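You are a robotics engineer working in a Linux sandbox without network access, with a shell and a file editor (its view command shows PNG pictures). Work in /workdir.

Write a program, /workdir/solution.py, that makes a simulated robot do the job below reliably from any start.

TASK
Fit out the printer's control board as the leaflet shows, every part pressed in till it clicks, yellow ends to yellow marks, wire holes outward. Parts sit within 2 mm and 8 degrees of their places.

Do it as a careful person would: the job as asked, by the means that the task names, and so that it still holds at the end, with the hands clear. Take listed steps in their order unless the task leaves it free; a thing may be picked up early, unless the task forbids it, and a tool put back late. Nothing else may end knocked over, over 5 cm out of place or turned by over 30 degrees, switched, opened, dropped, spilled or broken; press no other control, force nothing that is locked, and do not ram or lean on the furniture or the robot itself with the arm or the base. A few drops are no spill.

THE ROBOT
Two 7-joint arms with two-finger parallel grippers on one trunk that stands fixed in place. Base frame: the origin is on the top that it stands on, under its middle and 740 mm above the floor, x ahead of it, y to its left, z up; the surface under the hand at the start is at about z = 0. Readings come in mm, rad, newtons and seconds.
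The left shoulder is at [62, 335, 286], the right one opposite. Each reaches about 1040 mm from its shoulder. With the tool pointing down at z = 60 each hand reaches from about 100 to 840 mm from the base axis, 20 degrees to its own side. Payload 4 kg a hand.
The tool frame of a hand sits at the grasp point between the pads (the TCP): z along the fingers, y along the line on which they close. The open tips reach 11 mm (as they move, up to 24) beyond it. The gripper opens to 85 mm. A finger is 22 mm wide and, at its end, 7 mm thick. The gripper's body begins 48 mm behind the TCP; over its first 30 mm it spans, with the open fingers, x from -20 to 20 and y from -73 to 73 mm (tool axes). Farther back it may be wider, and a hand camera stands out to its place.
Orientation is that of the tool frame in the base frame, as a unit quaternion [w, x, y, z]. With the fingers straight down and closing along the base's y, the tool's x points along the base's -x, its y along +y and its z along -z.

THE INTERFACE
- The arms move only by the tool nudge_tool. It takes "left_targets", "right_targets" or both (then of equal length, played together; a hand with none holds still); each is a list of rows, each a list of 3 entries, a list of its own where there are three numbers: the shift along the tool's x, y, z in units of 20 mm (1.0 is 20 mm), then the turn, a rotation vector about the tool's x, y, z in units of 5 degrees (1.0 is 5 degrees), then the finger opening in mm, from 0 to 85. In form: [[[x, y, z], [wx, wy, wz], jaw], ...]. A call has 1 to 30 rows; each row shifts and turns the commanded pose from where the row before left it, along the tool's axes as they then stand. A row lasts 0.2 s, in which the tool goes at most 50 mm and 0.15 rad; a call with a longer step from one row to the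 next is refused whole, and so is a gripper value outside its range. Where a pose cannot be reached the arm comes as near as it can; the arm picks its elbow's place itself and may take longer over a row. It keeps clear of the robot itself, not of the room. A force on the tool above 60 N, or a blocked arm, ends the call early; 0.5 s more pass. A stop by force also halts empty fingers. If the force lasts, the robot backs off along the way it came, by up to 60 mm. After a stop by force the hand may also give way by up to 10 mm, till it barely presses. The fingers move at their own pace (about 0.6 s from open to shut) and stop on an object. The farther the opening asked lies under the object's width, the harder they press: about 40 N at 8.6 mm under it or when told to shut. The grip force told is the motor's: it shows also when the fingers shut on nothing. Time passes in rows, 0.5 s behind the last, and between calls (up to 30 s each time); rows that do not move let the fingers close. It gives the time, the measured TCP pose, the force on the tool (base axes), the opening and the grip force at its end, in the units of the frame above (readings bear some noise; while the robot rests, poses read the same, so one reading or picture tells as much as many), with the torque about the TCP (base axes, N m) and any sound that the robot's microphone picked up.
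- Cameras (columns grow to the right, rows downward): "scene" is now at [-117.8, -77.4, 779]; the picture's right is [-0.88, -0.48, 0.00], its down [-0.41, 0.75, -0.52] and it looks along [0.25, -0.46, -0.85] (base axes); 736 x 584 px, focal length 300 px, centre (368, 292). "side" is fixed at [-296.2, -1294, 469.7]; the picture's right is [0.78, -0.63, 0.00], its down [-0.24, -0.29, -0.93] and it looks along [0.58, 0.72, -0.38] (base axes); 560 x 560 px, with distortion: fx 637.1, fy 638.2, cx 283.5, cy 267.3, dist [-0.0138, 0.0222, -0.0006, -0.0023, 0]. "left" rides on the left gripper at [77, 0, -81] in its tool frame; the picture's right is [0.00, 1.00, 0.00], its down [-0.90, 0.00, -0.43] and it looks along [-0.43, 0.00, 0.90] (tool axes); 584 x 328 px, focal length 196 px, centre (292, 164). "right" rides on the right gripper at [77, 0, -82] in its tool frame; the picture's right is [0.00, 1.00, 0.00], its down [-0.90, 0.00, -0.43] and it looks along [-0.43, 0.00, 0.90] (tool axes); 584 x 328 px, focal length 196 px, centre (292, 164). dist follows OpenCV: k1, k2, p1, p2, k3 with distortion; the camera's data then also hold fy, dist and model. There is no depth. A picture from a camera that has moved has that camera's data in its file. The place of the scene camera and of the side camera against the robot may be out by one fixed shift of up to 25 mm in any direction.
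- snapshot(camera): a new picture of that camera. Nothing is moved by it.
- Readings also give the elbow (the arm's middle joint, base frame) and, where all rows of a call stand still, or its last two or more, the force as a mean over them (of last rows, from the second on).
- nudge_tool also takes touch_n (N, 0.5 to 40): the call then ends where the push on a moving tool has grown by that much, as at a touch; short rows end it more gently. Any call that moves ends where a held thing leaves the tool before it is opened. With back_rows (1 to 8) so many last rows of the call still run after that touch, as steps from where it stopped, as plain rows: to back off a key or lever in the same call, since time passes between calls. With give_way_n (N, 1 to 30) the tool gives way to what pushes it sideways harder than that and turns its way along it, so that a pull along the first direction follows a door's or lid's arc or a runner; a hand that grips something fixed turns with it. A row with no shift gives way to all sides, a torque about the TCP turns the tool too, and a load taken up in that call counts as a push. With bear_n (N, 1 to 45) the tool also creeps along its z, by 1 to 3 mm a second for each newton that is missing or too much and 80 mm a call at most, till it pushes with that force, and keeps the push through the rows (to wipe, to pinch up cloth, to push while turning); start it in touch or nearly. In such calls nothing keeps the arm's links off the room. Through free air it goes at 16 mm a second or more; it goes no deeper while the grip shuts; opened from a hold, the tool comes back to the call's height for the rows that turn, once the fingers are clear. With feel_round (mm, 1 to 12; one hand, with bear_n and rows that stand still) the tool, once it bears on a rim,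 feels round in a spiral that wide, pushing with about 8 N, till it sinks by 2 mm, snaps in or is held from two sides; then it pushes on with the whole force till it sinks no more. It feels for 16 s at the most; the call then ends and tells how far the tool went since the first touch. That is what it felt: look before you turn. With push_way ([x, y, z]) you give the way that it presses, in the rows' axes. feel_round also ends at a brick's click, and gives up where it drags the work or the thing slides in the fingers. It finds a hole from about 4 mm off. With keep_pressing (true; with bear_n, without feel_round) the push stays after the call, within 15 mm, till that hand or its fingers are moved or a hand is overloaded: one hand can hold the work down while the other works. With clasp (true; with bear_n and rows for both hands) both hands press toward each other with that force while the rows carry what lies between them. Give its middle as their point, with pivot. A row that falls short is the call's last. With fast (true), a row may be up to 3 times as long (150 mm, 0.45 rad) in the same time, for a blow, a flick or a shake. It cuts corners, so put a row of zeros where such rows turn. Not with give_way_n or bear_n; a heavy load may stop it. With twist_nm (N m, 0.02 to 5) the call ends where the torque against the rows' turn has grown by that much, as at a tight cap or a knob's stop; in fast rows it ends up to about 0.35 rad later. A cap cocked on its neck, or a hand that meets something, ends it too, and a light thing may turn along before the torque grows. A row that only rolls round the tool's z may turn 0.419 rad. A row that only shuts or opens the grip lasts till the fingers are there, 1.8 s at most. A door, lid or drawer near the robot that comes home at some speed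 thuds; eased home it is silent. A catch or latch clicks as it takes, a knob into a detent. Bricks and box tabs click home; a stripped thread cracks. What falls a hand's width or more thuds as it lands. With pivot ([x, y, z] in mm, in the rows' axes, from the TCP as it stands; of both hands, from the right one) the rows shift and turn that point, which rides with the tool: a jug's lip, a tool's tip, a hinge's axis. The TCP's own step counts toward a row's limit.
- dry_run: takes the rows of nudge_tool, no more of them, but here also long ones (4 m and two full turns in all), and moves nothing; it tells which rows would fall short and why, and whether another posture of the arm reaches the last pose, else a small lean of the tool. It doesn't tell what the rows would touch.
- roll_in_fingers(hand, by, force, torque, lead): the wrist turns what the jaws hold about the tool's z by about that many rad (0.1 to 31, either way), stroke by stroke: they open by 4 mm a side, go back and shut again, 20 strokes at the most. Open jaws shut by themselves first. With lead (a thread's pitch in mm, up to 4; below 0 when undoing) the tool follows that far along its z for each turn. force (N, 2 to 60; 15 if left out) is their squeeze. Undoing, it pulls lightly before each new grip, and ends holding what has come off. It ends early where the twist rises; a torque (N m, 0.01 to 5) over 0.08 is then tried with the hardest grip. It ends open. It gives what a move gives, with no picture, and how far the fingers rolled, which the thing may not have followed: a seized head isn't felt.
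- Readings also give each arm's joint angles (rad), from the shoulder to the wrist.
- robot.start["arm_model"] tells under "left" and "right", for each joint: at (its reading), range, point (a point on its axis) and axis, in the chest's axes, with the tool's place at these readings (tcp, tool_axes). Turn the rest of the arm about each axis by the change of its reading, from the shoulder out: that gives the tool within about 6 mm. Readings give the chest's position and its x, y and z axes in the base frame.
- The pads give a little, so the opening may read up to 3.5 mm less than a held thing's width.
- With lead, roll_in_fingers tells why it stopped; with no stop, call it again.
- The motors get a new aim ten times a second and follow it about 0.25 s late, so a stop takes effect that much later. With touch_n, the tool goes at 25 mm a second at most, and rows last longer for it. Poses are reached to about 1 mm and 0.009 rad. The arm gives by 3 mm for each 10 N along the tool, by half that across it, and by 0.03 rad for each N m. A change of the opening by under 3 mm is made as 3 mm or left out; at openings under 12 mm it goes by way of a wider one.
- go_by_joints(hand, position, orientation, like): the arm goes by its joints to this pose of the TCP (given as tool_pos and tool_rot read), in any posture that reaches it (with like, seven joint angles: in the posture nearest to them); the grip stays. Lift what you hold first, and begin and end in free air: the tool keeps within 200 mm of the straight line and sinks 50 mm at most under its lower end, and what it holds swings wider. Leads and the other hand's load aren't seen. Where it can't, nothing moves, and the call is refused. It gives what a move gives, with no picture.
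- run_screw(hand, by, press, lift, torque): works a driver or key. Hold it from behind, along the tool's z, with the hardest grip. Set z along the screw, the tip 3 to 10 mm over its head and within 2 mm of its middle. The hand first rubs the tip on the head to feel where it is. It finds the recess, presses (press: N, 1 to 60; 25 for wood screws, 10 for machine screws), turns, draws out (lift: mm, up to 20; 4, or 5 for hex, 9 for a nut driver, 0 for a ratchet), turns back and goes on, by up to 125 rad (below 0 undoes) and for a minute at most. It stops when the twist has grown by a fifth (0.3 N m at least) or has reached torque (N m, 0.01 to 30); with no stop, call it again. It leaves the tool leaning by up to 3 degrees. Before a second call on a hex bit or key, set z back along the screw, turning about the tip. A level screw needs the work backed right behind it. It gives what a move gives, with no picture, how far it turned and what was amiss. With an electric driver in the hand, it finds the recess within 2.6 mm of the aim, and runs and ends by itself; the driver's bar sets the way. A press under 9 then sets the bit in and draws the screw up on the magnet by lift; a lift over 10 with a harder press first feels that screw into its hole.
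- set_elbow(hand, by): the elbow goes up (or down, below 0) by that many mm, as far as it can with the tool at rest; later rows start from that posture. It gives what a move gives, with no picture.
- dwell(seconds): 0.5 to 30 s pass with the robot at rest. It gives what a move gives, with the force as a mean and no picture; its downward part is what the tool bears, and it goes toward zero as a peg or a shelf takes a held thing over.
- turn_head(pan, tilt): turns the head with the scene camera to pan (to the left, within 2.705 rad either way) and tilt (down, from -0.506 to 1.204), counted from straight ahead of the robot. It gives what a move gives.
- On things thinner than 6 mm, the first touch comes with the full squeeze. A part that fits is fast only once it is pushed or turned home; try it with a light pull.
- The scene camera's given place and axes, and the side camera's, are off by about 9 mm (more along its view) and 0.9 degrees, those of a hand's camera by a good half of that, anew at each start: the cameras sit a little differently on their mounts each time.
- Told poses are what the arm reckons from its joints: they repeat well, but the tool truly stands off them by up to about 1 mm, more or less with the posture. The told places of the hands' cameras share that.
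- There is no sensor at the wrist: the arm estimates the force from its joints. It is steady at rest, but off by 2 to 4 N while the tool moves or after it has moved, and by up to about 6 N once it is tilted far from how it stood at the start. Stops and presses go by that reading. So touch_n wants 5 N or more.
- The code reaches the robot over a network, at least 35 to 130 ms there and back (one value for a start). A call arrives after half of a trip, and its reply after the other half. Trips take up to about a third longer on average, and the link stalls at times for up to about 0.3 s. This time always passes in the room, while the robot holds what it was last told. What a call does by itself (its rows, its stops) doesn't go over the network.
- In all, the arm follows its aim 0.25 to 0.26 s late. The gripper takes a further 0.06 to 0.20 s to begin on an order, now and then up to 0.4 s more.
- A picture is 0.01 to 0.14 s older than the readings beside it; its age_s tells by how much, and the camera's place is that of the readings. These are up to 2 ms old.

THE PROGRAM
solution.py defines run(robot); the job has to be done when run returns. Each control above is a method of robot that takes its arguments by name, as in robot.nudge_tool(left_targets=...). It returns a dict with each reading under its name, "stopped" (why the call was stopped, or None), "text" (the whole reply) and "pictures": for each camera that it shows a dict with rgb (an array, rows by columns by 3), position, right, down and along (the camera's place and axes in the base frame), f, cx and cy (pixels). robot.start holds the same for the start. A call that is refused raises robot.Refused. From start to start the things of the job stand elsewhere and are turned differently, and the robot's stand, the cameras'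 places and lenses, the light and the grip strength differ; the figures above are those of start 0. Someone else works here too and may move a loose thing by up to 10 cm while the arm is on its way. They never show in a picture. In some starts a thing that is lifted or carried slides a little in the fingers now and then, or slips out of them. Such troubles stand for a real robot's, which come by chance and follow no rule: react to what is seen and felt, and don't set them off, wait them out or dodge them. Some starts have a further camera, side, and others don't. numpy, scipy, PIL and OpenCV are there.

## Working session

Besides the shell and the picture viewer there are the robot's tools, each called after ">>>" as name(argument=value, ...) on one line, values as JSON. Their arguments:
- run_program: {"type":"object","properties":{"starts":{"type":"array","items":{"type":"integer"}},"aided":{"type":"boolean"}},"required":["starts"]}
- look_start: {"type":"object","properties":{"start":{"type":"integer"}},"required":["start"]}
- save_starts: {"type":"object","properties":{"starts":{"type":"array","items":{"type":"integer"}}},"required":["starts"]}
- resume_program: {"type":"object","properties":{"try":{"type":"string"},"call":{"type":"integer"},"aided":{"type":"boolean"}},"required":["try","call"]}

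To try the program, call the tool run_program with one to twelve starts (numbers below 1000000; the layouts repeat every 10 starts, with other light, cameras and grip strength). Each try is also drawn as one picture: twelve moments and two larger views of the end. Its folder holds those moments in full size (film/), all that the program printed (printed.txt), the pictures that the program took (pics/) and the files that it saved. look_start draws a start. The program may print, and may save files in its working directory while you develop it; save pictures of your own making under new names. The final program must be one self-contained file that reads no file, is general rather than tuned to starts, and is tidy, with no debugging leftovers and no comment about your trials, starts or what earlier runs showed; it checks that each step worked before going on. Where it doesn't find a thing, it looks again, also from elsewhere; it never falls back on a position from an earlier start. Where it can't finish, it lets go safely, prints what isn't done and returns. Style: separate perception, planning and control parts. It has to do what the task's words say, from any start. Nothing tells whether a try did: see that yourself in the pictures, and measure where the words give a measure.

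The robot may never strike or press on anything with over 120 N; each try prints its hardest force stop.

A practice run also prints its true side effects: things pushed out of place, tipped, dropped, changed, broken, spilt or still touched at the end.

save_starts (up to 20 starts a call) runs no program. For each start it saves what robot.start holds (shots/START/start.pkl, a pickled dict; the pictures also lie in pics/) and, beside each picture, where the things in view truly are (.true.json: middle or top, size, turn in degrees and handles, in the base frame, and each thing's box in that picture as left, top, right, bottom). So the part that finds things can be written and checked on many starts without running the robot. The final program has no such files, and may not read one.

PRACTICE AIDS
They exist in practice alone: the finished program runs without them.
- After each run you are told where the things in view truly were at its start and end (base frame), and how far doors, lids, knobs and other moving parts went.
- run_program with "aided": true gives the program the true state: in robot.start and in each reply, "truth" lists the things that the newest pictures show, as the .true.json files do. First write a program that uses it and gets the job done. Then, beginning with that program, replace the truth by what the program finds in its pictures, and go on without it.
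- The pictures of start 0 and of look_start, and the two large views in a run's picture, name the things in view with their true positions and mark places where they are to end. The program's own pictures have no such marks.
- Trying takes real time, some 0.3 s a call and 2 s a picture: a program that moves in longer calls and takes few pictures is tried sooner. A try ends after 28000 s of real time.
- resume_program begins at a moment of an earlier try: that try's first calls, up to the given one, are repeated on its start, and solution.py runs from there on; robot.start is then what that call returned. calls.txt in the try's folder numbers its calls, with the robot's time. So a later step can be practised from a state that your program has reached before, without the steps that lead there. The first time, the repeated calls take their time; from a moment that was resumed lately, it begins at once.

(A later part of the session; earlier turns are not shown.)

```bash
cd /workdir; cat src/a_base.py src/d_camera.py; sed -n 1,175p src/e_things.py
```

```text
"""Fits out the printer's control board: drivers, fuses, relay, radio, terminal blocks, fan bridge.

Parts of the program, in order: geometry, shapes of the things, perception, planning, control.
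Lengths are in mm. A pose is a 4x4 matrix; a part's own z points up when it sits on the board.
"""
import contextlib
import functools
import itertools
from dataclasses import dataclass, field, replace

import cv2
import numpy as np
from scipy import ndimage
from scipy.linalg import block_diag
from scipy.optimize import least_squares
from scipy.spatial import ConvexHull
from scipy.spatial.transform import Rotation

# ======================================================================================
# Geometry
# ======================================================================================

EX, EY, EZ = np.eye(3)


def pose(rot=None, pos=(0, 0, 0)):
    out = np.eye(4)
    if rot is not None:
        out[:3, :3] = rot
    out[:3, 3] = pos
    return out


def shift(x, y=None, z=None):
    return pose(pos=x if y is None else (x, y, z))


def turn(axis, degrees):
    return pose(Rotation.from_rotvec(np.asarray(axis, float) * np.radians(degrees)).as_matrix())


def inverse(t):
    return pose(t[:3, :3].T, -t[:3, :3].T @ t[:3, 3])


def apply(t, points):
    return np.asarray(points) @ t[:3, :3].T + t[:3, 3]


def twist(v):
    """The pose of a small motion: a shift, then a rotation vector."""
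    return pose(Rotation.from_rotvec(v[3:]).as_matrix(), v[:3])


def untwist(t):
    return np.r_[t[:3, 3], Rotation.from_matrix(t[:3, :3]).as_rotvec()]


def apart(a, b):
    """Distance in mm and angle in degrees between two poses."""
    v = untwist(inverse(a) @ b)
    return np.linalg.norm(v[:3]), np.degrees(np.linalg.norm(v[3:]))


def blend(a, b, share):
    rot = Rotation.from_matrix(a[:3, :3].T @ b[:3, :3]).as_rotvec()
    return pose(a[:3, :3] @ Rotation.from_rotvec(rot * share).as_matrix(),
                a[:3, 3] + share * (b[:3, 3] - a[:3, 3]))


def straight(a, b, step=45.0):
    """Poses along the straight way from a to b, `step` mm or its like in turn apart."""
    mm, degrees = apart(a, b)
    count = int(max(mm, degrees * 5.6) / step) + 1
    return [blend(a, b, (i + 1) / count) for i in range(count)]


def through(poses, step=45.0):
    """The same along the straight ways from each pose to the next."""
    return [at for a, b in zip(poses, poses[1:]) for at in straight(a, b, step)]


def way_along(points):
    """How far each point lies from the first, along the line through them."""
    return np.r_[0, np.linalg.norm(np.diff(points, axis=0), axis=1).cumsum()]


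def unit(v):
    return v / np.linalg.norm(v)


def tool_pointing(azimuth, lean):
    """Tool with its camera on the side `azimuth`; lean > 0 tips the wrist toward the camera."""
    return turn(EZ, azimuth) @ turn(EY, lean) @ turn(EX, 180)


CAMERA_MOUNT = shift(77, 0, -81.5) @ turn(EY, -25.5) @ turn(EZ, 90)
OPEN_ZONE = (-40, 330)


def tip_reach(gap):
    """How far the finger tips stand beyond the TCP; they swing on links of 57.5 mm."""
    return np.sqrt(57.5 ** 2 - (gap / 2 - 5.7) ** 2) - 33.0


def gripper_blocks(gap):
    """Convex blocks, in the tool frame, that cover the gripper as its camera sees it. The pads come first."""
    y, z = gap / 2, tip_reach(gap)

    def prism(x, *outline):
        return np.array([(side * x, *corner) for side in (-1, 1) for corner in outline])
    finger = [prism(11, (y, z), (y + 7, z), (y + 7, z - 38), (y, z - 38)),
              prism(7.5, (y + 6, z - 3), (y + 10, z - 4), (y + 14, z - 25), (y + 19, z - 42), (y + 6, z - 52)),
              prism(13.5, (y + 2, z - 41), (y + 8, z - 34), (y + 28, z - 44), (y + 33, z - 50), (y + 4, z - 57)),
              prism(19.5, (y + 1, z - 44), (y + 8, z - 38), (y + 15, z - 45), (20, -84), (6, -80)),
              prism(8, (y + 21, z - 47), (y + 33, z - 45), (74 + y / 20, -72), (58, -95), (20, -80))]
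    return [block * (1, side, 1) for block in finger for side in (1, -1)] + [prism(30, (-38, -62), (38, -62), (38, -90), (-38, -90))]


def clear_of_gripper(view, margin):
    """Mask of the pixels that the gripper leaves free."""
    hidden = np.zeros(view.rgb.shape[:2], np.uint8)
    for block in gripper_blocks(view.gap):
        cv2.fillConvexPoly(hidden, cv2.convexHull(np.rint(view.project(apply(view.tool, block))).astype(np.int32)), 1)
    return 1 - cv2.dilate(hidden, np.ones((2 * margin + 1,) * 2, np.uint8)).astype(np.float32)


def in_open_zone(view):
    """Mask of the pixels that look at the strip before the robot where no furniture stands."""
    h, w = view.rgb.shape[:2]
    x = view.on_plane(np.dstack(np.meshgrid(np.arange(w), np.arange(h))), 0)[..., 0]
    return (x > OPEN_ZONE[0]) & (x < OPEN_ZONE[1])


def hide_balls(view, balls):
    """Takes what the balls cover out of the view's free pixels."""
    seen = apply(inverse(view.camera), balls[:, :3])
    for (u, v), at, radius in zip(view.project(balls[:, :3]), seen, balls[:, 3]):
        if at[2] > 1.2 * radius and np.linalg.norm(at[:2]) < 2.5 * at[2]:
            cv2.circle(view.free, (int(u), int(v)), int(view.f * radius * np.linalg.norm(at) / at[2] ** 2), 0, -1)


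class HandCamera:
    """What has been found out about a hand's camera."""

    def __init__(self, hand):
        self.hand, self.mount, self.blur, self.calibrated = hand, CAMERA_MOUNT.copy(), 0.7, False
        self.grey, self.greys = np.full(3, 95.0), []

    def _find_grey(self, view):
        """The bench top's colour in a picture; exposure and light keep it near what it was in the others."""
        top = view.rgb[(view.free > 0) & in_open_zone(view) & (np.ptp(view.rgb, axis=-1) < 0.2 * view.rgb.max(-1))]
        settled = len(self.greys) > 2
        usual = np.median(self.greys, axis=0) if settled else self.grey
        top = top[top.mean(-1) > 0.62 * usual.mean() * settled]
        if len(top) < 8000:
            return usual
        self.greys.append(np.median(top, axis=0))
        return usual * np.clip(self.greys[-1].mean() / usual.mean(), 0.75, 1.35) if settled else self.greys[-1]

    def view(self, picture, tool, gap, robot_balls):
        """The picture with its colours taken against the bench top's grey."""
        view = View(np.float32(picture['rgb']), tool @ self.mount, picture['f'],
                    np.array([picture['cx'], picture['cy']]) - 0.5, self.blur, tool, gap, self.hand)
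        view.free = clear_of_gripper(view, 3)
        hide_balls(view, robot_balls)
        self.grey = self._find_grey(view)
        view.rgb /= np.float32(self.grey)
        return view

    def revised(self, view):
        """An earlier view with the camera as it is known now."""
        view = replace(view, camera=view.tool @ self.mount, blur=self.blur)
        return replace(view, free=view.free * clear_of_gripper(view, 3))


# ======================================================================================
# Perception: the parts
# ======================================================================================

HUE_LIMITS = (12, 36, 70, 175, 246, 325)
RED, ORANGE, YELLOW, GREEN, BLUE, PURPLE, WHITE = range(7)
USUAL_HUES = {
    STEPPER: [(0, 15, 8, 0, 62, 12, 3), (0, 6, 3, 0, 13, 75, 3)],
    EXTRUDER: [(1, 36, 56, 0, 0, 6, 1), (0, 12, 10, 0, 2, 73, 3)],
    FUSE_20: [(0, 3, 92, 0, 0, 0, 5)], FUSE_15: [(0, 0, 0, 0, 90, 0, 10)], FUSE_10: [(88, 2, 0, 0, 0, 0, 10)],
    RELAY: [(0, 1, 1, 0, 1, 0, 97)], RADIO: [(0, 5, 15, 0, 42, 1, 37), (0, 10, 10, 0, 70, 1, 9)],
    NARROW: [(0, 0, 0, 97, 0, 0, 3)], WIDE: [(2, 96, 0, 0, 0, 0, 2)], BRIDGE: [(2, 97, 0, 0, 0, 0, 1)],
}
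HUE_MATERIALS = {RED: 'red orange', ORANGE: 'orange gold yellow pins', YELLOW: 'yellow gold pins', GREEN: 'green',
                 BLUE: 'blue navy purple metal', PURPLE: 'purple', WHITE: 'white metal gold any'}
LONGEST_SMALL_PART = 75.0
GOOD_READING, FAIR_READING = 0.5, 0.3


@dataclass
class Blob:
    """A coloured patch in a view: its pixels, the box round it on the bench and its share of each hue."""
    view: View
    pixels: np.ndarray
    pose: np.ndarray
    size: np.ndarray
    hues: np.ndarray
    whole: bool

    @property
    def distance(self):
        """From the camera; a blob that is cut off counts as a far one."""
        return np.linalg.norm((self.view.camera - self.pose)[:3, 3]) + 500 * (not self.whole)

    def share_in(self, mask):
        return mask[self.pixels[:, 1], self.pixels[:, 0]].mean()

    def likeness(self, kind):
        """From 0 to 1."""
        if (kind is BRIDGE) != (self.size[1] > LONGEST_SMALL_PART) and (self.whole or kind is not BRIDGE):
            return 0.0
        return max(np.sqrt(self.hues * usual / 100).sum() for usual in USUAL_HUES[kind])


def hue_classes(view, bare):
    """For each pixel its hue; -1 for grey and for the holders' pink."""
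    soft = smooth(view.rgb, 0.6)
    angle = cv2.cvtColor(soft, cv2.COLOR_RGB2HSV)[..., 0]
    hue = np.digitize(angle, HUE_LIMITS) % 6
    hue[(angle > 312) & (angle < 354) & (soft[..., 0] < 2.5 * soft[..., 1])] = -1
    top = fill_in(soft, bare + np.float32(1e-4), 10).mean(-1)
    white = soft.min(-1) > 1.3 * np.maximum(top, 0.75)
    return np.where(colourfulness(soft) > 0.27, hue, np.where(white, WHITE, -1))


def foreign_hues(view, hue, shape, board):
    """Mask of the pixels whose hue nothing has that belongs to the board there."""
    ids, table = draw(view, np.r_[0, 0, view.rgb.shape[1::-1]], [(PLATE, board), (shape, board)])
    materials, margin = table[ids, 2], int(2 * view.f / np.linalg.norm((view.camera - board)[:3, 3]) + 1.5)
    foreign = np.zeros(hue.shape, bool)
    for own, names in HUE_MATERIALS.items():
        foreign |= (hue == own) & ~grown(np.isin(materials, [MATERIAL[name] for name in names.split()]), margin)
    return opened(foreign, 3)


def find_blobs(view, bare, holders, shape, board, strays):
    """Patches of the size of a part that lie amid the bare top and the holders; with `strays` also on the board."""
    hue = hue_classes(view, bare)
    on_holder = cover(view, [apply(at, HOLDER.outline) for at in holders], 3)
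    on_board = cover(view, apply(board, np.vstack([shape.corners, PLATE.corners[1:]])), 3)
    hue[on_holder & (hue == RED) & (view.rgb[..., 0] < np.maximum(2.5 * view.rgb[..., 1], 0.7))] = -1
    hue[grown(on_board, 3) & (hue == GREEN) & (view.rgb[..., 1] < 1.0)] = -1
    usable = (view.free > 0) & (~on_board | (strays and foreign_hues(view, hue, shape, board)))
    coloured = opened((hue >= 0) & usable, 2)
    fans = grown(opened(hue == ORANGE, 4), int(17 * view.f / view.camera[2, 3])) & (view.rgb.max(-1) < 0.5) & usable
    ground = bare | on_holder | on_board | cover(view, apply(board, PLATE.corners))
    cut = grown(np.pad(view.free[1:-1, 1:-1], 1) == 0, 1)
    count, labels, stats, _ = cv2.connectedComponentsWithStats(grown(coloured | fans, 1).astype(np.uint8))
    blobs = []
    for label in range(1, count):
        x, y, w, h, _ = stats[label]
        window = np.array([max(x - 12, 0), max(y - 12, 0), x + w + 12, y + h + 12])
        patch = crop(labels, window) == label
        pixels = np.argwhere(patch & crop(coloured, window))[:, ::-1] + window[:2]
        ring = grown(patch, 10) & ~grown(patch, 4) & (crop(view.free, window) > 0)
        if len(pixels) < 12:
            continue
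        z = 9 + (BOARD_HEIGHT + 3) * (on_board[pixels[:, 1], pixels[:, 0]].mean() > 0.6)
        (x, y), size, angle = cv2.minAreaRect(view.on_plane(pixels, z)[:, :2].astype(np.float32))
        hues = np.bincount(hue[pixels[:, 1], pixels[:, 0]], minlength=7) / len(pixels)
        longest, open_share = (260, 0.25) if hues[ORANGE] > 0.7 else (LONGEST_SMALL_PART, 0.45)
        if min(size) > 3.5 and 9 < max(size) < longest and crop(ground, window)[ring].sum() > open_share * ring.sum():
            blobs.append(Blob(view, pixels, shift(x, y, z) @ turn(EZ, angle + 90 * (size[0] > size[1])), np.sort(size), hues,
                              not cut[pixels[:, 1], pixels[:, 0]].any()))
    return blobs


def crossing(blobs):
    """Where the lines of sight to the blobs meet, kept near the bench top."""
    matrix, vector = np.diag([1e-4, 1e-4, 0.03]), np.diag([1e-4, 1e-4, 0.03]) @ blobs[0].pose[:3, 3]
    for blob in blobs:
        eye = blob.view.camera[:3, 3]
        way = unit(blob.pose[:3, 3] - eye)
        across = (np.eye(3) - np.outer(way, way)) * (1 if blob.whole else 0.05)
        matrix, vector = matrix + across, vector + across @ eye
    return np.linalg.solve(matrix, vector)


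class Patch:
    """A window of a view round a part, with how much better each material suits a pixel than what lies behind.

    The scenery is a list of (shape, pose); where it stands in front of the part, pixels are left out.
    The core is a list of convex outlines that the part is expected to fill.
    """

    def __init__(self, view, outline, scenery=(), core=()):
        view = with_ground(view, outline, core)
        self.view, self.window, self.scenery = view, view.window(outline, 5), scenery
        image, free = crop(view.rgb, self.window), crop(view.free, self.window)
        if scenery:
            behind = Comparison(view, self.window, scenery, true_colours=True)
            depth = apply(inverse(view.camera), outline.mean(0))[2]
            free[grown(behind.nearness(len(scenery) - 1) > 1 / (depth - 13), 1)] = 0
            ground = behind.drawn
        else:
            ground = fill_in(image, crop(view.ground, self.window) * free + np.float32(1e-6), 3)

        def misfit(expected):
            return np.log1p(((image - expected) ** 2).sum(-1) / 0.3 ** 2) * free
        self.empty = misfit(ground)
        gains = np.array([self.empty - misfit(nearest_shade(image, m, view.dim)) - 0.1 for m in MATERIAL.values()], np.float32)
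        gains[MATERIAL['any']] = gains[1:].max(0) / 2
        self.gains = np.pad(gains, ((0, 0), (1, 1), (1, 1)))

    def scores(self, shape, at, offsets):
        """How well the shape suits the window at a pose, moved by each of the offsets."""
        ids, table = draw(self.view, self.window, [(shape, at)])
        rows, columns = np.nonzero(ids)
        du, dv = np.rint(self.view.project(at[:3, 3] + offsets) - self.view.project(at[:3, 3])).astype(int).T[..., None]
        h, w = self.gains.shape[1:]
        return self.gains[table[ids[rows, columns], 2].astype(int), (rows + dv + 1).clip(0, h - 1), (columns + du + 1).clip(0, w - 1)].sum(1)


@dataclass
class Reading:
    """A part's kind and pose as read from views, the share of the picture's misfit that it explains, and its cost."""
    kind: Kind
    pose: np.ndarray
    explained: float
    cost: float


def with_ground(view, outline, core):
    """A copy of the view with a mask of the pixels that may show what lies behind a part."""
    soft, window, filled = smooth(view.rgb, 0.6), view.window(outline, 16), cover(view, core, 2)
    pink = (soft[..., 0] > soft[..., 2]) & (soft[..., 2] > soft[..., 1]) & (soft[..., 0] < 2.5 * soft[..., 1])
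    usual = np.median(np.r_[crop(soft, window)[crop((view.free > 0) & ~filled, window)].mean(-1), 1])
    odd = ((colourfulness(soft) > 0.27) & ~pink) | (soft.min(-1) > 1.35 * max(usual, 0.75))
    margin = int(3 * view.f / np.linalg.norm(view.camera[:3, 3] - outline.mean(0)) + view.blur)
    return replace(view, ground=np.float32(~grown(opened(odd, 2), margin) & ~filled), free=view.free.copy())


def box_round(shape, at, margin):
    return apply(at, shape.outline + margin * (2 * CORNER_BITS - 1))


def same_pose(kind, a, b, mm=5, degrees=25):
    gaps = [apart(a @ shift(kind.middle), b @ turn(EZ, half) @ shift(kind.middle)) for half in (0, 180)[:1 + kind.reversible]]
    return any(gap[0] < mm and gap[1] < degrees for gap in gaps)


def about_middle(kind, at, mm, degrees):
    return held_near(at, mm, degrees, kind.middle)
```

```bash
cd /workdir; cat src/e_scene.py; cat dev/t_blob.py; cat dev/load.py
```

```text
# ======================================================================================
# Perception: the bench top, the furniture, the holders and the board
# ======================================================================================

STEP = 4.0
XS, YS = np.arange(-100, 640, STEP), np.arange(-1100, 1100, STEP)
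GRID = np.dstack([*np.meshgrid(XS, YS), np.zeros((len(YS), len(XS)))])
BOARD_HEIGHT, CABINET_TOP, FURNITURE_TOP, WORK_SPAN = 25.6, 190.0, 280.0, 540.0


def from_above(view, mask, z=0.0):
    """A mask laid onto the level plane at height z; zero where the picture doesn't show that plane."""
    points = GRID + z * EZ
    pixels = view.project(points).astype(np.float32)
    pixels[apply(inverse(view.camera), points)[..., 2] < 20] = -9
    return cv2.remap((mask * view.free).astype(np.float32), pixels, None, cv2.INTER_LINEAR)


def votes(views, test, z):
    """For each cell of the plane, the share of the views of it in which its colour passes the test."""
    passed = sum(from_above(view, test(view.rgb), z) for view in views)
    return passed / (sum(from_above(view, 1, z) for view in views) + 0.1)


def cover(view, outlines, margin=0):
    """Mask of what convex things, given by their corners, cover in the picture."""
    mask = np.zeros(view.rgb.shape[:2], np.uint8)
    for corners in outlines:
        if apply(inverse(view.camera), corners)[:, 2].max() > 5:
            cv2.fillConvexPoly(mask, cv2.convexHull(np.rint(view.project(corners).clip(-3e4, 3e4)).astype(np.int32)), 1)
    return grown(mask, margin)


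def grown(mask, margin):
    return cv2.dilate(mask.astype(np.uint8), np.ones((2 * margin + 1,) * 2, np.uint8)) > 0


def opened(mask, size):
    return ndimage.binary_opening(mask, np.ones((size, size), bool))


def colourfulness(rgb):
    return np.ptp(rgb, axis=-1) / (rgb.mean(-1) + 0.25)


def is_pink(rgb):
    r, g, b = np.moveaxis(smooth(rgb, 0.7), -1, 0)
    return (r > 1.17 * g) & (r < 2.3 * g) & (b > 1.01 * g) & (r > 1.08 * b)


def is_orange(rgb):
    r, g, b = np.moveaxis(rgb, -1, 0)
    return (r > 1.35 * g) & (g > 1.3 * b)


def is_white(rgb):
    return (rgb.min(-1) > 1.3) & (rgb[..., 2] < 1.1 * rgb[..., 0])


def bare_top(view):
    """Mask of the bare bench top: the even grey that runs on from the open zone before the robot."""
    soft = smooth(view.rgb, 1.0)
    level = np.log(soft + 0.1)
    slope = np.hypot(cv2.Sobel(level, cv2.CV_32F, 1, 0), cv2.Sobel(level, cv2.CV_32F, 0, 1)).max(-1) / 8
    grey = (colourfulness(soft) < 0.18) & (view.free > 0)
    if not grey.any():
        return grey
    even = grey & (slope < max(0.018, 2.6 * np.median(slope[grey])))
    count, labels = cv2.connectedComponents(opened(even, 3).astype(np.uint8), connectivity=4)
    keep = np.bincount(labels[in_open_zone(view)], minlength=count) > 300
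    keep[0] = False
    return grown(keep[labels], 1) & grey


def board_outline(views, yaws):
    """Where the circuit board's green lies best in the views, as a pose that may be off by half a turn."""
    green, white = votes(views, is_board_green, BOARD_HEIGHT), votes(views, is_white, BOARD_HEIGHT)
    around = np.dstack([*np.meshgrid(*[np.arange(-38, 39) * STEP] * 2), np.zeros((77, 77))])
    best = (-np.inf, None)
    for yaw in yaws:
        beyond = (np.abs(apply(turn(EZ, -yaw), around)) - BOARD.high[0])[..., :2].max(-1)
        inside, ring = ((m / m.sum()).astype(np.float32) for m in (beyond < 0, (beyond > 0) & (beyond < 24)))
        score = cv2.filter2D(green, -1, inside - ring) - cv2.filter2D(white, -1, ring)
        cell = np.unravel_index(score.argmax(), score.shape)
        best = max(best, (score[cell], shift(GRID[cell] + BOARD_HEIGHT * EZ) @ turn(EZ, yaw)), key=lambda b: b[0])
    return best[1] if best[0] > 0.25 else None


def find_board(views):
    """The board's pose from far views of the whole bench, or None."""
    outline = board_outline(views, range(0, 180, 4))
    if outline is None:
        return None
    view = max(views, key=lambda v: (v.shows(apply(outline, BOARD.outline)).sum(), -np.linalg.norm((v.camera - outline)[:3, 3])))
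    outline = board_outline([view], [np.degrees(untwist(outline)[5])]) if len(views) > 1 else outline
    fits = [fit_pose(BOARD, at, [view], [2, 1, 0.5], held_near(at, 8, (1, 1, 4)), true_colours=True)
            for at in (outline, outline @ turn(EZ, 180))]
    return min(fits, key=lambda fit: fit[2][0].mean_cost())[0]


def board_in_view(shape, view, board):
    """The best fit of the board to one view whose camera is not well known, and the weight that it deserves."""
    outline = board_outline([view], [np.degrees(untwist(board)[5])])
    starts = [at for at in (board, outline) if at is not None and apart(at, board)[0] < 45]
    rough = [fit_pose(shape, at, [view], [3, 1.5], held_near(at, 15, (1, 1, 2)), true_colours=True) for at in starts]
    at = min(rough, key=lambda fit: fit[2][0].mean_cost())[0]
    at, info, _ = fit_pose(shape, at, [view], [0.7, 0], held_near(at, 15, (1, 1, 2)))
    return at, np.linalg.cholesky(info / 2 + info.T / 2 + 1e-6 * np.eye(6)).T / 1.5


def calibrate(shape, views, board, board_doubt):
    """From views of the board by one hand: its camera's mount, the board's pose and the camera's blur."""
    seen = [(view, *board_in_view(shape, view, board)) for view in views]
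    level = shift(*board[:2, 3], BOARD_HEIGHT) @ turn(EZ, np.degrees(untwist(board)[5]))
    doubts = np.r_[8, 8, 8, 0.01, 0.01, 0.01, board_doubt, board_doubt, 0.15, 0.002, 0.002, board_doubt / 150]

    def misfit(x):
        mount, at = CAMERA_MOUNT @ twist(x[:6]), level @ twist(x[6:])
        return np.concatenate([x / doubts] + [weight @ untwist(inverse(view.tool @ mount @ inverse(view.camera) @ fit) @ at)
                                              for view, fit, weight in seen])
    x = least_squares(misfit, np.zeros(12), x_scale=doubts, loss='cauchy', f_scale=4).x

    def blur_cost(blur):
        return sum(Comparison(replace(view, blur=blur), view.window(apply(at, shape.outline), 4), [(shape, at)]).cost()
                   for view, at, _ in seen[:2])
    return CAMERA_MOUNT @ twist(x[:6]), level @ twist(x[6:]), min((0.45, 0.6, 0.8, 1.0, 1.25, 1.6), key=blur_cost)


def find_holders(views):
    """Poses of the pink parts holders."""
    share = votes(views, is_pink, HOLDER.high[0, 2])
    pink = opened(share > 0.55, 3)
    count, labels, stats, _ = cv2.connectedComponentsWithStats(grown(pink, 1).astype(np.uint8))

    def covered(at):
        return share[(np.abs(apply(inverse(at), GRID)[..., :2]) < HOLDER.high[0, :2]).all(-1)].sum()
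    holders = []
    for label in range(1, count):
        if stats[label, cv2.CC_STAT_AREA] * STEP ** 2 > 8000:
            (x, y), (w, h), angle = cv2.minAreaRect(GRID[(labels == label) & pink][:, :2].astype(np.float32))
            at = max((shift(x, y, 0) @ turn(EZ, angle + 90 * (w > h)) @ shift(0, along, 0) for along in range(-45, 46, 3)), key=covered)
            near = [view for view in views if view.shows(apply(at, HOLDER.outline)).sum() >= 3]
            holders.append(fit_pose(HOLDER, at, near, [2, 0.7], held_near(at, (4, 4, 0.3), (0.1, 0.1, 3)))[0])
    return holders


class TopMap:
    """Which cells of the bench top have been seen bare, and where furniture stands on the rest."""

    def __init__(self):
        self.surveyed, self.green, self.orange = np.zeros((3, *GRID.shape[:2]), bool)
        self.times_bare = np.zeros(GRID.shape[:2], int)

    @property
    def bare(self):
        return self.times_bare > 0

    def add(self, view, bare):
        self.times_bare += from_above(view, bare) > 0.9

    def add_survey(self, view):
        """From a view that looks straight down. Other views only sharpen the furniture's edges."""
        self.surveyed |= from_above(view, bare_top(view)) > 0.9
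        self.green |= from_above(view, is_board_green(view.rgb)) > 0.5
        self.orange |= from_above(view, is_orange(view.rgb)) > 0.5

    def spots(self, middle):
        """Points near the middle with bare top all round them."""
        near = (GRID[..., 0] > 40) & (GRID[..., 0] < 460) & (np.abs(GRID[..., 1] - middle) < 420)
        return GRID[::6, ::6][(~grown(~self.bare, 6) & near)[::6, ::6]][:, :2]

    def unexplained(self, middle, known):
        """Points of the work area that have not been seen bare and where nothing is known to be."""
        cells = ~self.bare & (GRID[..., 0] > OPEN_ZONE[0] - 20) & (GRID[..., 0] < 500) & (np.abs(GRID[..., 1] - middle) < WORK_SPAN)
        cells[cells] = known.clearance(np.c_[GRID[cells], np.zeros(cells.sum())] + (0, 0, 6, 0)) > 5
        return GRID[opened(cells, 3)]

    def furniture(self, low_things):
        """Solids for all that is not bare or known to be low: a slope for the leaflet, upright blocks for the rest."""
        unknown = ~self.surveyed & ~(grown(self.surveyed, 4) & (self.times_bare > 1)) & (GRID[..., 0] > OPEN_ZONE[1] - 40)
        unknown[unknown] = low_things.clearance(np.c_[GRID[unknown], np.zeros(unknown.sum())] + (0, 0, 4, 0)) > 6
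        upright, solids = np.ones(len(YS), bool), Solids()
        leaflet = self._leaflet(self._front(unknown))
        if leaflet:
            at, half = leaflet
            upright = np.abs(YS - at[1, 3]) > half + 8
            solids += Solids.block((0, -half, 0), (160, half, 320), at @ turn(EY, 30))
            solids += Solids.block((150, -half - 20, 0), (320, half + 20, FURNITURE_TOP), at)
        front, start = ndimage.grey_opening(self._front(unknown & ~grown(opened(self.orange, 2), 3)), 21), 0
        for row in range(1, len(YS) + 1):
            if row == len(YS) or upright[row] != upright[start] or np.ptp(front[start:row + 1]) > 2 * STEP:
                if upright[start]:
                    solids += stepped_block(front[start:row].min() - 8, YS[start] - STEP / 2, YS[row - 1] + STEP / 2)
                start = row
        return solids

    @staticmethod
    def _front(unknown):
        """For each row of cells, how far ahead the first wide thing begins."""
        return XS[opened(unknown | (XS >= XS[-15]), 15).argmax(1)]

    def _leaflet(self, front):
        """The pose and half the length of the straight foot line under the leaflet's green pictures, or None."""
        behind = GRID[..., 0] - front[:, None]
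        pictures = ndimage.uniform_filter1d((self.green & (behind > 0) & (behind < 160)).any(1) * 1.0, 101)
        if pictures.max() < 0.35:
            return None
        middle = np.median(YS[pictures > 0.9 * pictures.max()])
        near, best = np.abs(YS - middle) < 170, (0, None)
        for slope, x in itertools.product(np.arange(-0.3, 0.3, 0.01), np.arange(front[near].min(), front[near].min() + 60, 2)):
            off = front - x - slope * (YS - middle)
            best = max(best, ((np.abs(off[near]) < 4).sum() - (off[near] < -8).sum(), (slope, x, off)), key=lambda b: b[0])
        if best[0] < 0.3 * near.sum():
            return None
        slope, x, off = best[1]
        labels, _ = ndimage.label(ndimage.binary_closing(np.abs(off) < 10, np.ones(9, bool)))
        first, last = YS[(labels == np.bincount(labels[near], labels[near] > 0).argmax()) & (np.abs(YS - middle) < 310)][[0, -1]]
        y = (first + last) / 2
        return shift(x + slope * (y - middle), y, 0) @ turn(EZ, -np.degrees(np.arctan(slope))), (last - first) / 2 + 12


def stepped_block(front, y0, y1):
    """Room for a drawer cabinet from `front` on, and for something taller that leans back."""
    return Solids.block((front, y0, 0), (900, y1, CABINET_TOP)) + Solids.block((front + 110, y0, 0), (900, y1, FURNITURE_TOP))
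# t_blob.py RUNGLOB step : recall and ghosts of the blob finder
from load import *
import sys,collections
SEATS=leaflet_seats()
class Fake(Scout):
    def __init__(s,bench,top): s.bench,s.top,s.middle,s.lost_at=bench,TopMap(),bench.board[1,3],[]
def setup(d):
    bench,top=undump(glob.glob(d+'/d*_sur.pkl')[0]);V=[getview(d,i) for i in range(1,16)]
    r=undump(sorted(glob.glob(d+'/d*_cal.pkl'))[0])[1]
    bench.holders=find_holders([replace(v,camera=v.tool@r[0],blur=r[2]) for v in V if v.tag.startswith('_over')]);return bench,top
def state(bench,T,seen):
    loose=[]
    for t in T:
        if 'holder' in t['name']: continue
        c=np.array(t['centre']);s=min(SEATS,key=lambda s:np.linalg.norm(apply(bench.board@s.pose,s.kind.middle)-c))
        if np.linalg.norm(apply(bench.board@s.pose,s.kind.middle)-c)<4: seen.add(s)
        else: loose.append((t['name'],c))
    bench.parts=[Part(bench.board@s.pose,kind=s.kind,seat=s) for s in SEATS if s in seen];return loose
if __name__=='__main__':
  step=int(sys.argv[2]);tot=np.zeros(4)
  for d in sorted(glob.glob(f'/workdir/runs/{sys.argv[1]}')):
    bench,top=setup(d);S=Fake(bench,top);seen=set();hit=collections.defaultdict(list);ghost=collections.defaultdict(list);n=0;G={h:[] for h in HANDS}
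    for f in sorted(glob.glob(d+'/v*.pkl'))[14:]:
        m=pickle.load(open(f,'rb'));loose=state(bench,m['truth'],seen);G[m['hand']].append(m['grey'])
        if not m['tag'].startswith(('_views<_any','_over')): continue
        n+=1
        if n%step: continue
        v=getview(d,int(f[-7:-4]));u=np.median(G[m['hand']],0);k=(m['grey']/u).mean()
        if k<.7: v.rgb*=np.float32(m['grey']/u)
        v.free=clear_of_gripper(v,3);col=lambda y:[(62,y,z,47) for z in range(0,150,21)]+[(62,y,z,58) for z in (185,235,286)]
        hide_balls(v,np.vstack([col(335),col(-335),HEAD_POST]).astype(float))
        B=S.note(v,True);eye=v.camera[:3,3]
        def off(b,c): return np.linalg.norm(np.cross(b.pose[:3,3]-c,unit(b.pose[:3,3]-eye)))
        for name,c in loose:
            if 'bridge' not in name and v.shows(c+np.array([(0,0,0),(9,0,0),(-9,0,0),(0,9,0),(0,-9,0)])).all() and unit(eye-c)[2]>.6 and np.linalg.norm(eye-c)<380:
                hit[name[:6],tuple((c[:2]//10*10).astype(int).tolist())].append(any(off(b,c)<14 and b.size[1]<75 for b in B))
        for b in B:
            if not any(off(b,c)<(110 if 'bridge' in name else 22) for name,c in loose):
                ghost[tuple((b.pose[:3,3]//40*40).astype(int)[:2].tolist())+('B'*int(b.pose[2,3]>20),'ROYGBPW'[b.hues.argmax()])].append(v.n)
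    h=sum(hit.values(),[]);g=[sum(len(x) for k,x in ghost.items() if (k[2]=='B')==b) for b in (0,1)];tot+=(sum(h),len(h),*g)
    print(d[-2:],f'{sum(h)}/{len(h)} ghosts',g,'views',n//step,' '.join(f'{k[0]}{k[1]}{sum(x)}/{len(x)}' for k,x in hit.items() if np.mean(x)<.6 and len(x)>2))
    print('     ',' '.join(f'{k[0]},{k[1]}{k[2]}{k[3]}:{len(x)}@{x[0]}' for k,x in sorted(ghost.items(),key=lambda e:-len(e[1]))[:7]))
  print(tot)
import os
os.environ["OMP_NUM_THREADS"]=os.environ["OPENBLAS_NUM_THREADS"]="1"
"""executes the src files in one namespace (development)"""
import glob,pickle,os,time
def _load(g,upto='z'):
    for f in sorted(glob.glob('/workdir/src/*.py')):
        if os.path.basename(f)[0]<=upto: exec(compile(open(f).read(),f,'exec'),g)
_load(globals())
np.set_printoptions(precision=2,suppress=True,linewidth=170)
_a=np.radians(25.5)
NOM=pose(np.array([[0,1,0],[-np.cos(_a),0,-np.sin(_a)],[-np.sin(_a),0,np.cos(_a)]]).T,(77,0,-81.5))
def shots(run,tags=None):
    D=[pickle.load(open(f,'rb')) for f in sorted(glob.glob(f'/workdir/runs/{run}*/shot*.pkl'))]
    return [d for d in D if tags is None or d['tag'] in tags.split(',')]
def told(d):
    u,_,v=np.linalg.svd(np.c_[d['right'],d['down'],d['along']]); return pose(u@v,d['position'])
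def mkview(d,corr=np.eye(4),blur=.6,grey=None):
    rgb=d['rgb'].astype('f')
    if grey is None:
        hsv=cv2.cvtColor(d['rgb'],cv2.COLOR_RGB2HSV)[:190]; m=(hsv[...,1]<45)&(hsv[...,2]>60)&(hsv[...,2]<170)
        grey=np.median(rgb[:190][m],0)
    free=np.ones(rgb.shape[:2],'f');free[190:]=0
    T=told(d)
    return View(rgb/np.float32(grey),T@corr,d['f'],np.array([d['cx']-.5,d['cy']-.5]),blur,T@inverse(NOM),d['state'][d['hand']+'_finger_gap'],d['hand'],free)
def show(cs,out,scale=4,cols=2,size=None):
    ims=[]
    for c in cs:
        im=np.hstack([c.image,c.drawn,1+c.left*c.trust[...,None]*1.5]);s=scale if size is None else size/c.image.shape[0]
        ims.append(cv2.resize((np.clip(im/2.2,0,1)**.8*255).astype('u1')[...,::-1],None,fx=s,fy=s,interpolation=cv2.INTER_CUBIC))
    tile(ims,out,cols)
def tile(ims,out,cols):
    h=max(i.shape[0] for i in ims);w=max(i.shape[1] for i in ims);rows=(len(ims)+cols-1)//cols
    M=np.zeros((rows*h,cols*w,3),np.uint8)
    for k,i in enumerate(ims): M[k//cols*h:k//cols*h+i.shape[0],k%cols*w:k%cols*w+i.shape[1]]=i
    cv2.imwrite('/workdir/pics/'+out,M)
exec(open('/workdir/dev/store.py').read())
DEG=np.r_[1,1,1,57.3,57.3,57.3]
def pic(v): return (np.clip(v.rgb/2.2,0,1)**.8*255).astype('u1')[...,::-1]
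def rundir(r): 
    a=str(r).split('.');return glob.glob(f'/workdir/runs/{int(a[0]):03d}_start'+(a[1] if a[1:] else '*'))[0]
def dd(r,n): return undump(glob.glob(f"{rundir(r)}/d{int(n):03d}_*.pkl")[0])
```

```bash
cd /workdir; sed -n 1,75p src/c_fit.py; sed -n 1,125p src/g_moves.py; grep -n "hide_balls\|robot_balls\|\.look(\|def look" -r src
```

```text
# ======================================================================================
# Perception: drawing shapes and fitting them to pictures
# ======================================================================================

@dataclass
class View:
    """A picture, its camera's pose and what the hand was doing."""
    rgb: np.ndarray
    camera: np.ndarray
    f: float
    centre: np.ndarray
    blur: float = 0.7
    tool: np.ndarray = None
    gap: float = 85.0
    hand: str = ''
    free: np.ndarray = None
    ground: np.ndarray = None
    dim: float = 1.0

    def project(self, points):
        p = apply(inverse(self.camera), points)
        return self.centre + self.f * p[..., :2] / np.maximum(p[..., 2:], 1.0)

    def shows(self, points):
        """Which of the points fall on free pixels of the picture."""
        u, v = np.rint(self.project(points)).astype(int).T
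        h, w = self.free.shape
        inside = (u >= 0) & (u < w) & (v >= 0) & (v < h) & (apply(inverse(self.camera), points)[:, 2] > 20)
        return inside & (self.free[v.clip(0, h - 1), u.clip(0, w - 1)] > 0)

    def rays(self, pixels):
        p = (np.asarray(pixels, float) - self.centre) / self.f
        return np.concatenate([p, np.ones_like(p[..., :1])], -1) @ self.camera[:3, :3].T

    def on_plane(self, pixels, z):
        r = self.rays(pixels)
        return self.camera[:3, 3] + r * ((z - self.camera[2, 3]) / np.minimum(r[..., 2:], -1e-3))

    def window(self, points, margin):
        """The pixel box (left, top, right, bottom) around these points."""
        uv = self.project(points)
        size = self.rgb.shape[1::-1]
        low = np.clip(np.floor(uv.min(0)) - margin, 0, size)
        high = np.clip(np.ceil(uv.max(0)) + margin, 0, size)
        return np.r_[low, high].astype(int)


def crop(image, window):
    return image[window[1]:window[3], window[0]:window[2]]


def smooth(image, sigma):
    return cv2.GaussianBlur(image, (0, 0), sigma, borderType=cv2.BORDER_REPLICATE).reshape(image.shape)


def is_board_green(rgb):
    return (rgb[..., 1] > 1.3 * rgb[..., 0]) & (rgb[..., 1] > 1.1 * rgb[..., 2])


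def fill_in(image, weight, sigma):
    """Smooth estimate of the image from the pixels that carry weight."""
    stack = np.dstack([image * weight[..., None], weight]).astype(np.float32)
    small = cv2.resize(stack, None, fx=.25, fy=.25, interpolation=cv2.INTER_AREA)
    wide = cv2.resize(smooth(small, sigma), stack.shape[1::-1])
    stack = smooth(stack, sigma) + 0.01 * wide + 1e-6 * stack.mean((0, 1))
    return stack[..., :3] / np.maximum(stack[..., 3:], 1e-12)


def draw(view, window, bodies, fine=1):
    """Paints (shape, pose) bodies in order; gives face numbers per pixel and a table of the faces.

    A table row holds the body, the face's shade group, its material and its plane of inverse depth.
    """


# ======================================================================================
# Planning: moves that take a part from where it lies to its seat
# ======================================================================================

PICK_OPENING, NARROW_OPENING, RELEASE_OPENING = 6.0, 2.5, 2.5
EXTRA_MOVE = 3.0
YAWS = np.array([turn(EZ, a) for a in range(0, 360, 15)])


@dataclass(eq=False)
class Part:
    """A part on the bench. Till it is read from near by it has no kind: it is the blob seen from `distance`.

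    It is `checked` once it has been looked at for its own sake where it is now, and `sure` if that left no doubt.
    """
    pose: np.ndarray = None
    size: np.ndarray = None
    likeness: dict = None
    distance: float = np.inf
    kind: Kind = None
    seat: Seat = None
    checked: bool = False
    sure: bool = False
    failures: list = field(default_factory=list)

    def take(self, blob):
        self.pose, self.size, self.kind, self.distance = blob.pose, blob.size, None, blob.distance
        self.likeness = {kind: blob.likeness(kind) for kind in KINDS}
        return self

    def forget(self):
        """Keeps only that something lies here."""
        if self.kind:
            (x, y), size, angle = cv2.minAreaRect(self.hull[:, :2].astype(np.float32))
            z = 9 if self.centre[2] < BOARD_HEIGHT else self.centre[2]
            self.pose, self.size = shift(x, y, z) @ turn(EZ, angle + 90 * (size[0] > size[1])), np.sort(size)
            self.likeness = {kind: float(kind is self.kind) for kind in KINDS}
        self.kind, self.seat, self.distance, self.checked, self.sure = None, None, np.inf, False, False

    @property
    def name(self):
        return self.kind.name if self.kind else 'unread part'

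    @property
    def hull(self):
        if self.kind:
            return apply(self.pose, self.kind.hull)
        return apply(self.pose, np.where(CORNER_BITS, np.r_[self.size / 2, 3], np.r_[-self.size / 2, -9]))

    @property
    def bulk(self):
        """Points spread through the part's body; of an unread part through its lowest layer."""
        low, high = self.kind.body.outline[[0, -1]] if self.kind else (np.r_[-self.size / 2.5, -9], np.r_[self.size / 2.5, -3])
        return apply(self.pose, low + (high - low) * np.array(list(itertools.product(np.arange(0.1, 1, 0.2), repeat=3))))

    @property
    def centre(self):
        return apply(self.pose, self.kind.middle) if self.kind else self.pose[:3, 3]

    @property
    def long(self):
        return self.kind is BRIDGE if self.kind else self.size[1] > LONGEST_SMALL_PART

    def fills_place_of(self, other):
        """Whether another entry can only be this part once more."""
        if self.long and other.long:
            return np.linalg.norm(self.centre - other.centre) < 90
        return not other.long and self.solids().clearance(np.r_[other.centre, 0] - [(0, 0, 0, 0), (0, 0, 5, 0)]).min() < 0

    def solids(self):
        if self.kind is None:
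            half = self.size / 2 + 3
            return Solids.block((*-half, -9), (*half, 31 if self.long else 15), self.pose)
        if self.seat or self.long:
            return Solids.of(self.kind.body, self.pose)
        return Solids.block(self.kind.shape.outline[0] - 0.7, self.kind.shape.outline[-1] + 0.7, self.pose)


@dataclass
class Bench:
    """All that is known of the bench: tall furniture, the board, the holders, the parts and bare spots."""
    furniture: Solids
    board: np.ndarray = None
    holders: list = field(default_factory=list)
    parts: list = field(default_factory=list)
    spots: np.ndarray = None

    def loose(self):
        return [part for part in self.parts if not part.seat]

    def seated(self):
        return [part for part in self.parts if part.seat]

    def is_filled(self, seat):
        return any(part.seat is seat for part in self.parts)

    def clutter(self, without=None):
        groups = [part.solids() for part in self.parts if part is not without] + [Solids.of(HOLDER, at) for at in self.holders]
        if self.board is not None:
            groups += [Solids.of(PLATE, self.board), Solids.of(BOARD, self.board)]
        return Solids(item for solids in groups for item in solids.items)

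    def board_shape(self, without=None):
        return board_with(tuple(part.seat for part in self.seated() if part is not without))

    def backdrops(self, kind):
        """Grounds to show a held part against, as (points, what to keep off): the pink holders for a pale part, else bare top."""
        top = np.c_[self.spots, np.zeros(len(self.spots))], self.clutter() + self.furniture
        if not kind.pale or not self.holders:
            return [top]
        points = np.vstack([apply(at, [(0, y, HOLDER.high[0, 2]) for y in (-30, 0, 30)]) for at in self.holders])
        return [(points, replace(self, holders=[]).clutter()), top]

    def beside_board(self, point, distance):
        return bool(Solids.of(PLATE, self.board).clearance(np.r_[point[:2], 0, 0], 999)[()] < distance)

    def scenery(self, part):
        """What has to be drawn behind a part that lies on the board or close to it."""
        return [(PLATE, self.board), (self.board_shape(part), self.board)] * self.beside_board(part.centre, 30)


@dataclass
class Move:
src/j_work.py:111:        return self.crew.look(self.arm.hand)
src/e_things.py:229:def look_alikes(kind, at, levels, leaning):
src/h_control.py:172:    def look(self, robot_balls):
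src/h_control.py:179:        return self.camera.view(picture, tool, self.gap, robot_balls)
src/h_control.py:201:    def look(self, hand):
src/h_control.py:202:        return self.arms[hand].look(np.vstack([self.arms[hand].chain.column, self.arms[other_hand(hand)].balls(), HEAD_POST]))
src/d_camera.py:41:def hide_balls(view, balls):
src/d_camera.py:67:    def view(self, picture, tool, gap, robot_balls):
src/d_camera.py:72:        hide_balls(view, robot_balls)
src/i_scout.py:75:                return self.crew.look(hand)
src/i_scout.py:94:                yield self.crew.look(hand)
```

```bash
cd /workdir; cat src/h_control.py
```

```text
# ======================================================================================
# Control: moving an arm
# ======================================================================================

class Trouble(Exception):
    """A step did not go as planned."""


class NoWay(Trouble):
    """An arm did not get to a pose."""


class NotFound(Trouble):
    """A part was looked for in vain."""


class Slipped(Trouble):
    """A held part left the fingers, or toppled between them."""


MISHAPS = (Trouble, ValueError, cv2.error)


class Arm:
    """One arm: its readings, its camera and its plain moves.

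    Rows count from the commanded pose, round which the measured one scatters; `aim` is the estimate of it.
    """

    def __init__(self, robot, readings, sounds, hand):
        self.robot, self.readings, self.sounds, self.hand = robot, readings, sounds, hand
        self.chain = Chain(robot.start['arm_model'][hand], np.array(readings['chest position']))
        self.aim, self.jaw = self.tool, min(85.0, self.gap)
        self.load = self.held_gap = None
        self.camera = HandCamera(hand)
        self.reading_offsets = []

    def _reading(self, name):
        return np.array(self.readings[f'{self.hand}_{name}'], float)

    @property
    def tool(self):
        w, x, y, z = self._reading('tool_rot')
        return pose(Rotation.from_quat([x, y, z, w]).as_matrix(), self._reading('tool_pos'))

    @property
    def joints(self):
        return self._reading('joint angles')

    @property
    def gap(self):
        return float(self._reading('finger_gap'))

    @property
    def force(self):
        return self._reading('wrist_force')

    def balls(self):
        """The whole arm as balls."""
        hand = hand_balls(self.gap)
        links = self.chain.link_balls(self.chain.forward(self.joints)[0])[0]
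        return np.vstack([self.chain.column, links, placed(hand[hand[:, 3] > 7], self.tool)])

    def _call(self, control, **arguments):
        try:
            reply = getattr(self.robot, control)(**arguments)
        except self.robot.Refused as refusal:
            raise NoWay(f'{control} was refused: {refusal}') from None
        self.readings.update(reply)
        self.aim = self.tool
        self.sounds.append(str(reply.get('heard') or ''))
        if self.load is not None and self.gap < min(self.held_gap - 1.8, self.jaw + 2.5):
            load, self.load = self.load, None
            self.grip(0)
            self.load = load if self.gap > 3 else None
            raise Slipped(f'the {self.hand} hand lost ' + ('its part' if self.load is None else 'its hold'))
        return reply

    def _targets(self, steps):
        """Steps are poses, each relative to the one before."""
        return {f'{self.hand}_targets': [[(v[:3] / 20).tolist(), (np.degrees(v[3:]) / 5).tolist(), float(self.jaw)]
                                         for v in map(untwist, steps)]}

    def can_follow(self, tools):
        try:
            return 'short' not in self.robot.dry_run(**self._targets([inverse(a) @ b for a, b in zip([self.aim, *tools], tools)]))['text']
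        except self.robot.Refused:
            return False

    def run_rows(self, steps, **options):
        aim = functools.reduce(np.matmul, steps, self.aim)
        reply = self._call('nudge_tool', **self._targets(steps), **options)
        if not reply['stopped'] and 'bear_n' not in options and max(apart(aim, self.tool)) < 1.6:
            self.aim = blend(aim, self.tool, 0.4)
        return reply

    def follow(self, tools, **options):
        """Goes through the poses, one row each."""
        for i in range(0, len(tools), 30):
            part = [self.aim, *tools[i:i + 30]]
            reply = self.run_rows([inverse(a) @ b for a, b in zip(part, part[1:])], **options)
            if reply['stopped']:
                break
        return reply

    def line(self, goal, step=45.0, **options):
        return self.follow(straight(self.tool, goal, step), **options)

    def feel_along(self, tools, force):
        """Goes through the poses up to a touch, which counts once it is felt twice. Gives the way that is left."""
        stopped = self.follow(tools, touch_n=force)['stopped']
        if stopped and apart(self.tool, tools[-1])[0] > 1.5:
            nearest = np.argmin([apart(self.tool, tool)[0] for tool in tools])
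            self.line(blend(self.tool, tools[0], min(1, 2 / (apart(self.tool, tools[0])[0] + 0.1))))
            self.follow(tools[nearest:], touch_n=force)
        return apart(self.tool, tools[-1])[0]

    def swing(self, postures):
        """Goes through the postures by the joints, in steps short enough to be taken straight."""
        for goal in postures:
            for q in self.chain.split(self.joints, goal):
                reply = self._go_by_joints(q)
                if reply['stopped'] or np.abs(self.joints - q).max() > 0.45 or apart(self.tool, self.chain.forward(q)[2][0])[0] > 25:
                    raise Trouble(f'the {self.hand} arm did not get to its posture: {reply["stopped"]}')

    def _go_by_joints(self, q):
        """Where the robot refuses this, the tool is led along the same way row by row."""
        tools = self.chain.forward(np.linspace(self.joints, q, 9)[1:])[2]
        x, y, z, w = Rotation.from_matrix(tools[-1, :3, :3]).as_quat().tolist()
        try:
            return self._call('go_by_joints', hand=self.hand, position=tools[-1, :3, 3].tolist(),
                              orientation=[w, x, y, z], like=q.tolist())
        except NoWay:
            return self.follow(through([self.tool, *tools]))

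    def open_to(self, gap):
        self.jaw, self.load = float(np.clip(gap, 0, 85)), None
        for _ in range(2):
            if abs(self.gap - self.jaw) > 1.5:
                self.run_rows([np.eye(4)] * 2)

    def grip(self, width):
        self.jaw = max(0.0, width - 10.0)
        self.run_rows([np.eye(4)] * 3)
        self.held_gap = self.gap

    def press(self, force, travel, **options):
        """Pushes down over about so many mm; the push is slanted against the way that the arm gives."""
        way = -unit(travel * EZ + self.chain.give(self.joints) @ EZ * max(force - self.force[2], 0))
        return self.run_rows([np.eye(4)] * 4, bear_n=force, push_way=(way @ self.tool[:3, :3]).tolist(), **options)

    def ease(self, free):
        """Takes back the push that a press has left. `free` is the force that is read in free air."""
        for _ in range(3):
            if np.linalg.norm(self.force - free) > 6:
                self.line(shift(0.85 * self.chain.give(self.joints) @ (self.force - free)) @ self.tool, 10)

    def draw_back(self, goal):
        """Goes slowly to a pose out of touch, also where the commanded pose lay off the measured one."""
        for _ in range(3):
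            if apart(self.tool, goal)[0] > 3:
                self.line(goal, 8)

    def let_go(self):
        """Lowers what the hand holds till it touches down, and leaves it there."""
        self.line(shift(0, 0, 12 - self.tool[2, 3]) @ self.tool, 6, touch_n=9)
        self.open_to(self.gap + 2 * PICK_OPENING)
        self.draw_back(hover_over(self.tool))

    def look(self, robot_balls):
        """A new picture; the camera's told pose is the finer reading of where the hand is."""
        picture = self.robot.snapshot(camera=self.hand)['pictures'][self.hand]
        left, _, right = np.linalg.svd(np.c_[picture['right'], picture['down'], picture['along']])
        tool = pose(left @ right, picture['position']) @ inverse(CAMERA_MOUNT)
        self.reading_offsets.append(self.tool[:3, 3] - tool[:3, 3])
        tool = shift(np.median(self.reading_offsets, axis=0)) @ tool
        return self.camera.view(picture, tool, self.gap, robot_balls)


def other_hand(hand):
    return HANDS[hand == HANDS[0]]


class Crew:
    """Both arms. One works while the other waits out on its own side."""

    def __init__(self, robot, bench):
        readings = dict(robot.start)
        self.bench, self.sounds = bench, []
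        self.arms = {hand: Arm(robot, readings, self.sounds, hand) for hand in HANDS}
        self.parked = set()

    def motion(self, hand, foreseen=False):
        """The planner for one arm; if `foreseen`, with the other arm taken to be out of the way."""
        arm, other = self.arms[hand], self.arms[other_hand(hand)]
        balls = other.chain.column if foreseen and other.hand not in self.parked else other.balls()
        return Motion(arm.chain, self.bench.furniture, self.bench.clutter(), np.vstack([balls, HEAD_POST]), arm.gap, arm.load)

    def look(self, hand):
        return self.arms[hand].look(np.vstack([self.arms[hand].chain.column, self.arms[other_hand(hand)].balls(), HEAD_POST]))

    def go(self, hand, goal):
        self.park(other_hand(hand))
        self.parked.discard(hand)
        if self.arms[hand].load is None or not self._carry(hand, goal):
            self._travel(hand, goal)

    def park(self, hand):
        if hand in self.parked:
            return
        arm = self.arms[hand]
        side = np.sign(arm.chain.shoulder[1])
        poses = [shift(170, side * 740, 380) @ tool_pointing(azimuth, 0) for azimuth in range(0, 360, 90)]
        motion = self.motion(hand)
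        for goal in sorted(poses, key=lambda at: apart(at, arm.tool)[1] / 90 + motion.awkwardness(at))[:3]:
            with contextlib.suppress(NoWay):
                self._travel(hand, goal)
                break
        self.parked.add(hand)

    def _carry(self, hand, goal):
        """Takes a held part to the goal by a low way, if there is one from whose end the arm can go on down."""
        arm = self.arms[hand]
        for tools in Carriage(self.motion(hand), self.bench.board).ways(arm.tool, arm.joints, goal):
            if arm.can_follow(tools + [shift(0, 0, -30) @ goal]):
                return not arm.follow(through([arm.tool, *tools]))['stopped'] and max(apart(arm.tool, goal)) < 3
        return False

    def _travel(self, hand, goal):
        arm, trouble = self.arms[hand], None
        for _ in range(3):
            legs = self.motion(hand).plan(arm.tool, arm.joints, goal)
            if legs is None:
                break
            try:
                for how, way in legs:
                    if how == 'swing':
                        arm.swing(way)
                    elif max(apart(arm.tool, way)) > 0.5 and arm.line(way)['stopped']:
                        raise Trouble(f'the {hand} arm was stopped: {arm.readings["stopped"]}')
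            except Slipped:
                raise
            except Trouble as stop:
                trouble = stop
            if max(apart(arm.tool, goal)) < 3:
                return
        raise NoWay(f'the {hand} hand found no way to {goal[:3, 3].round()}' + (f' ({trouble})' if trouble else ''))
```

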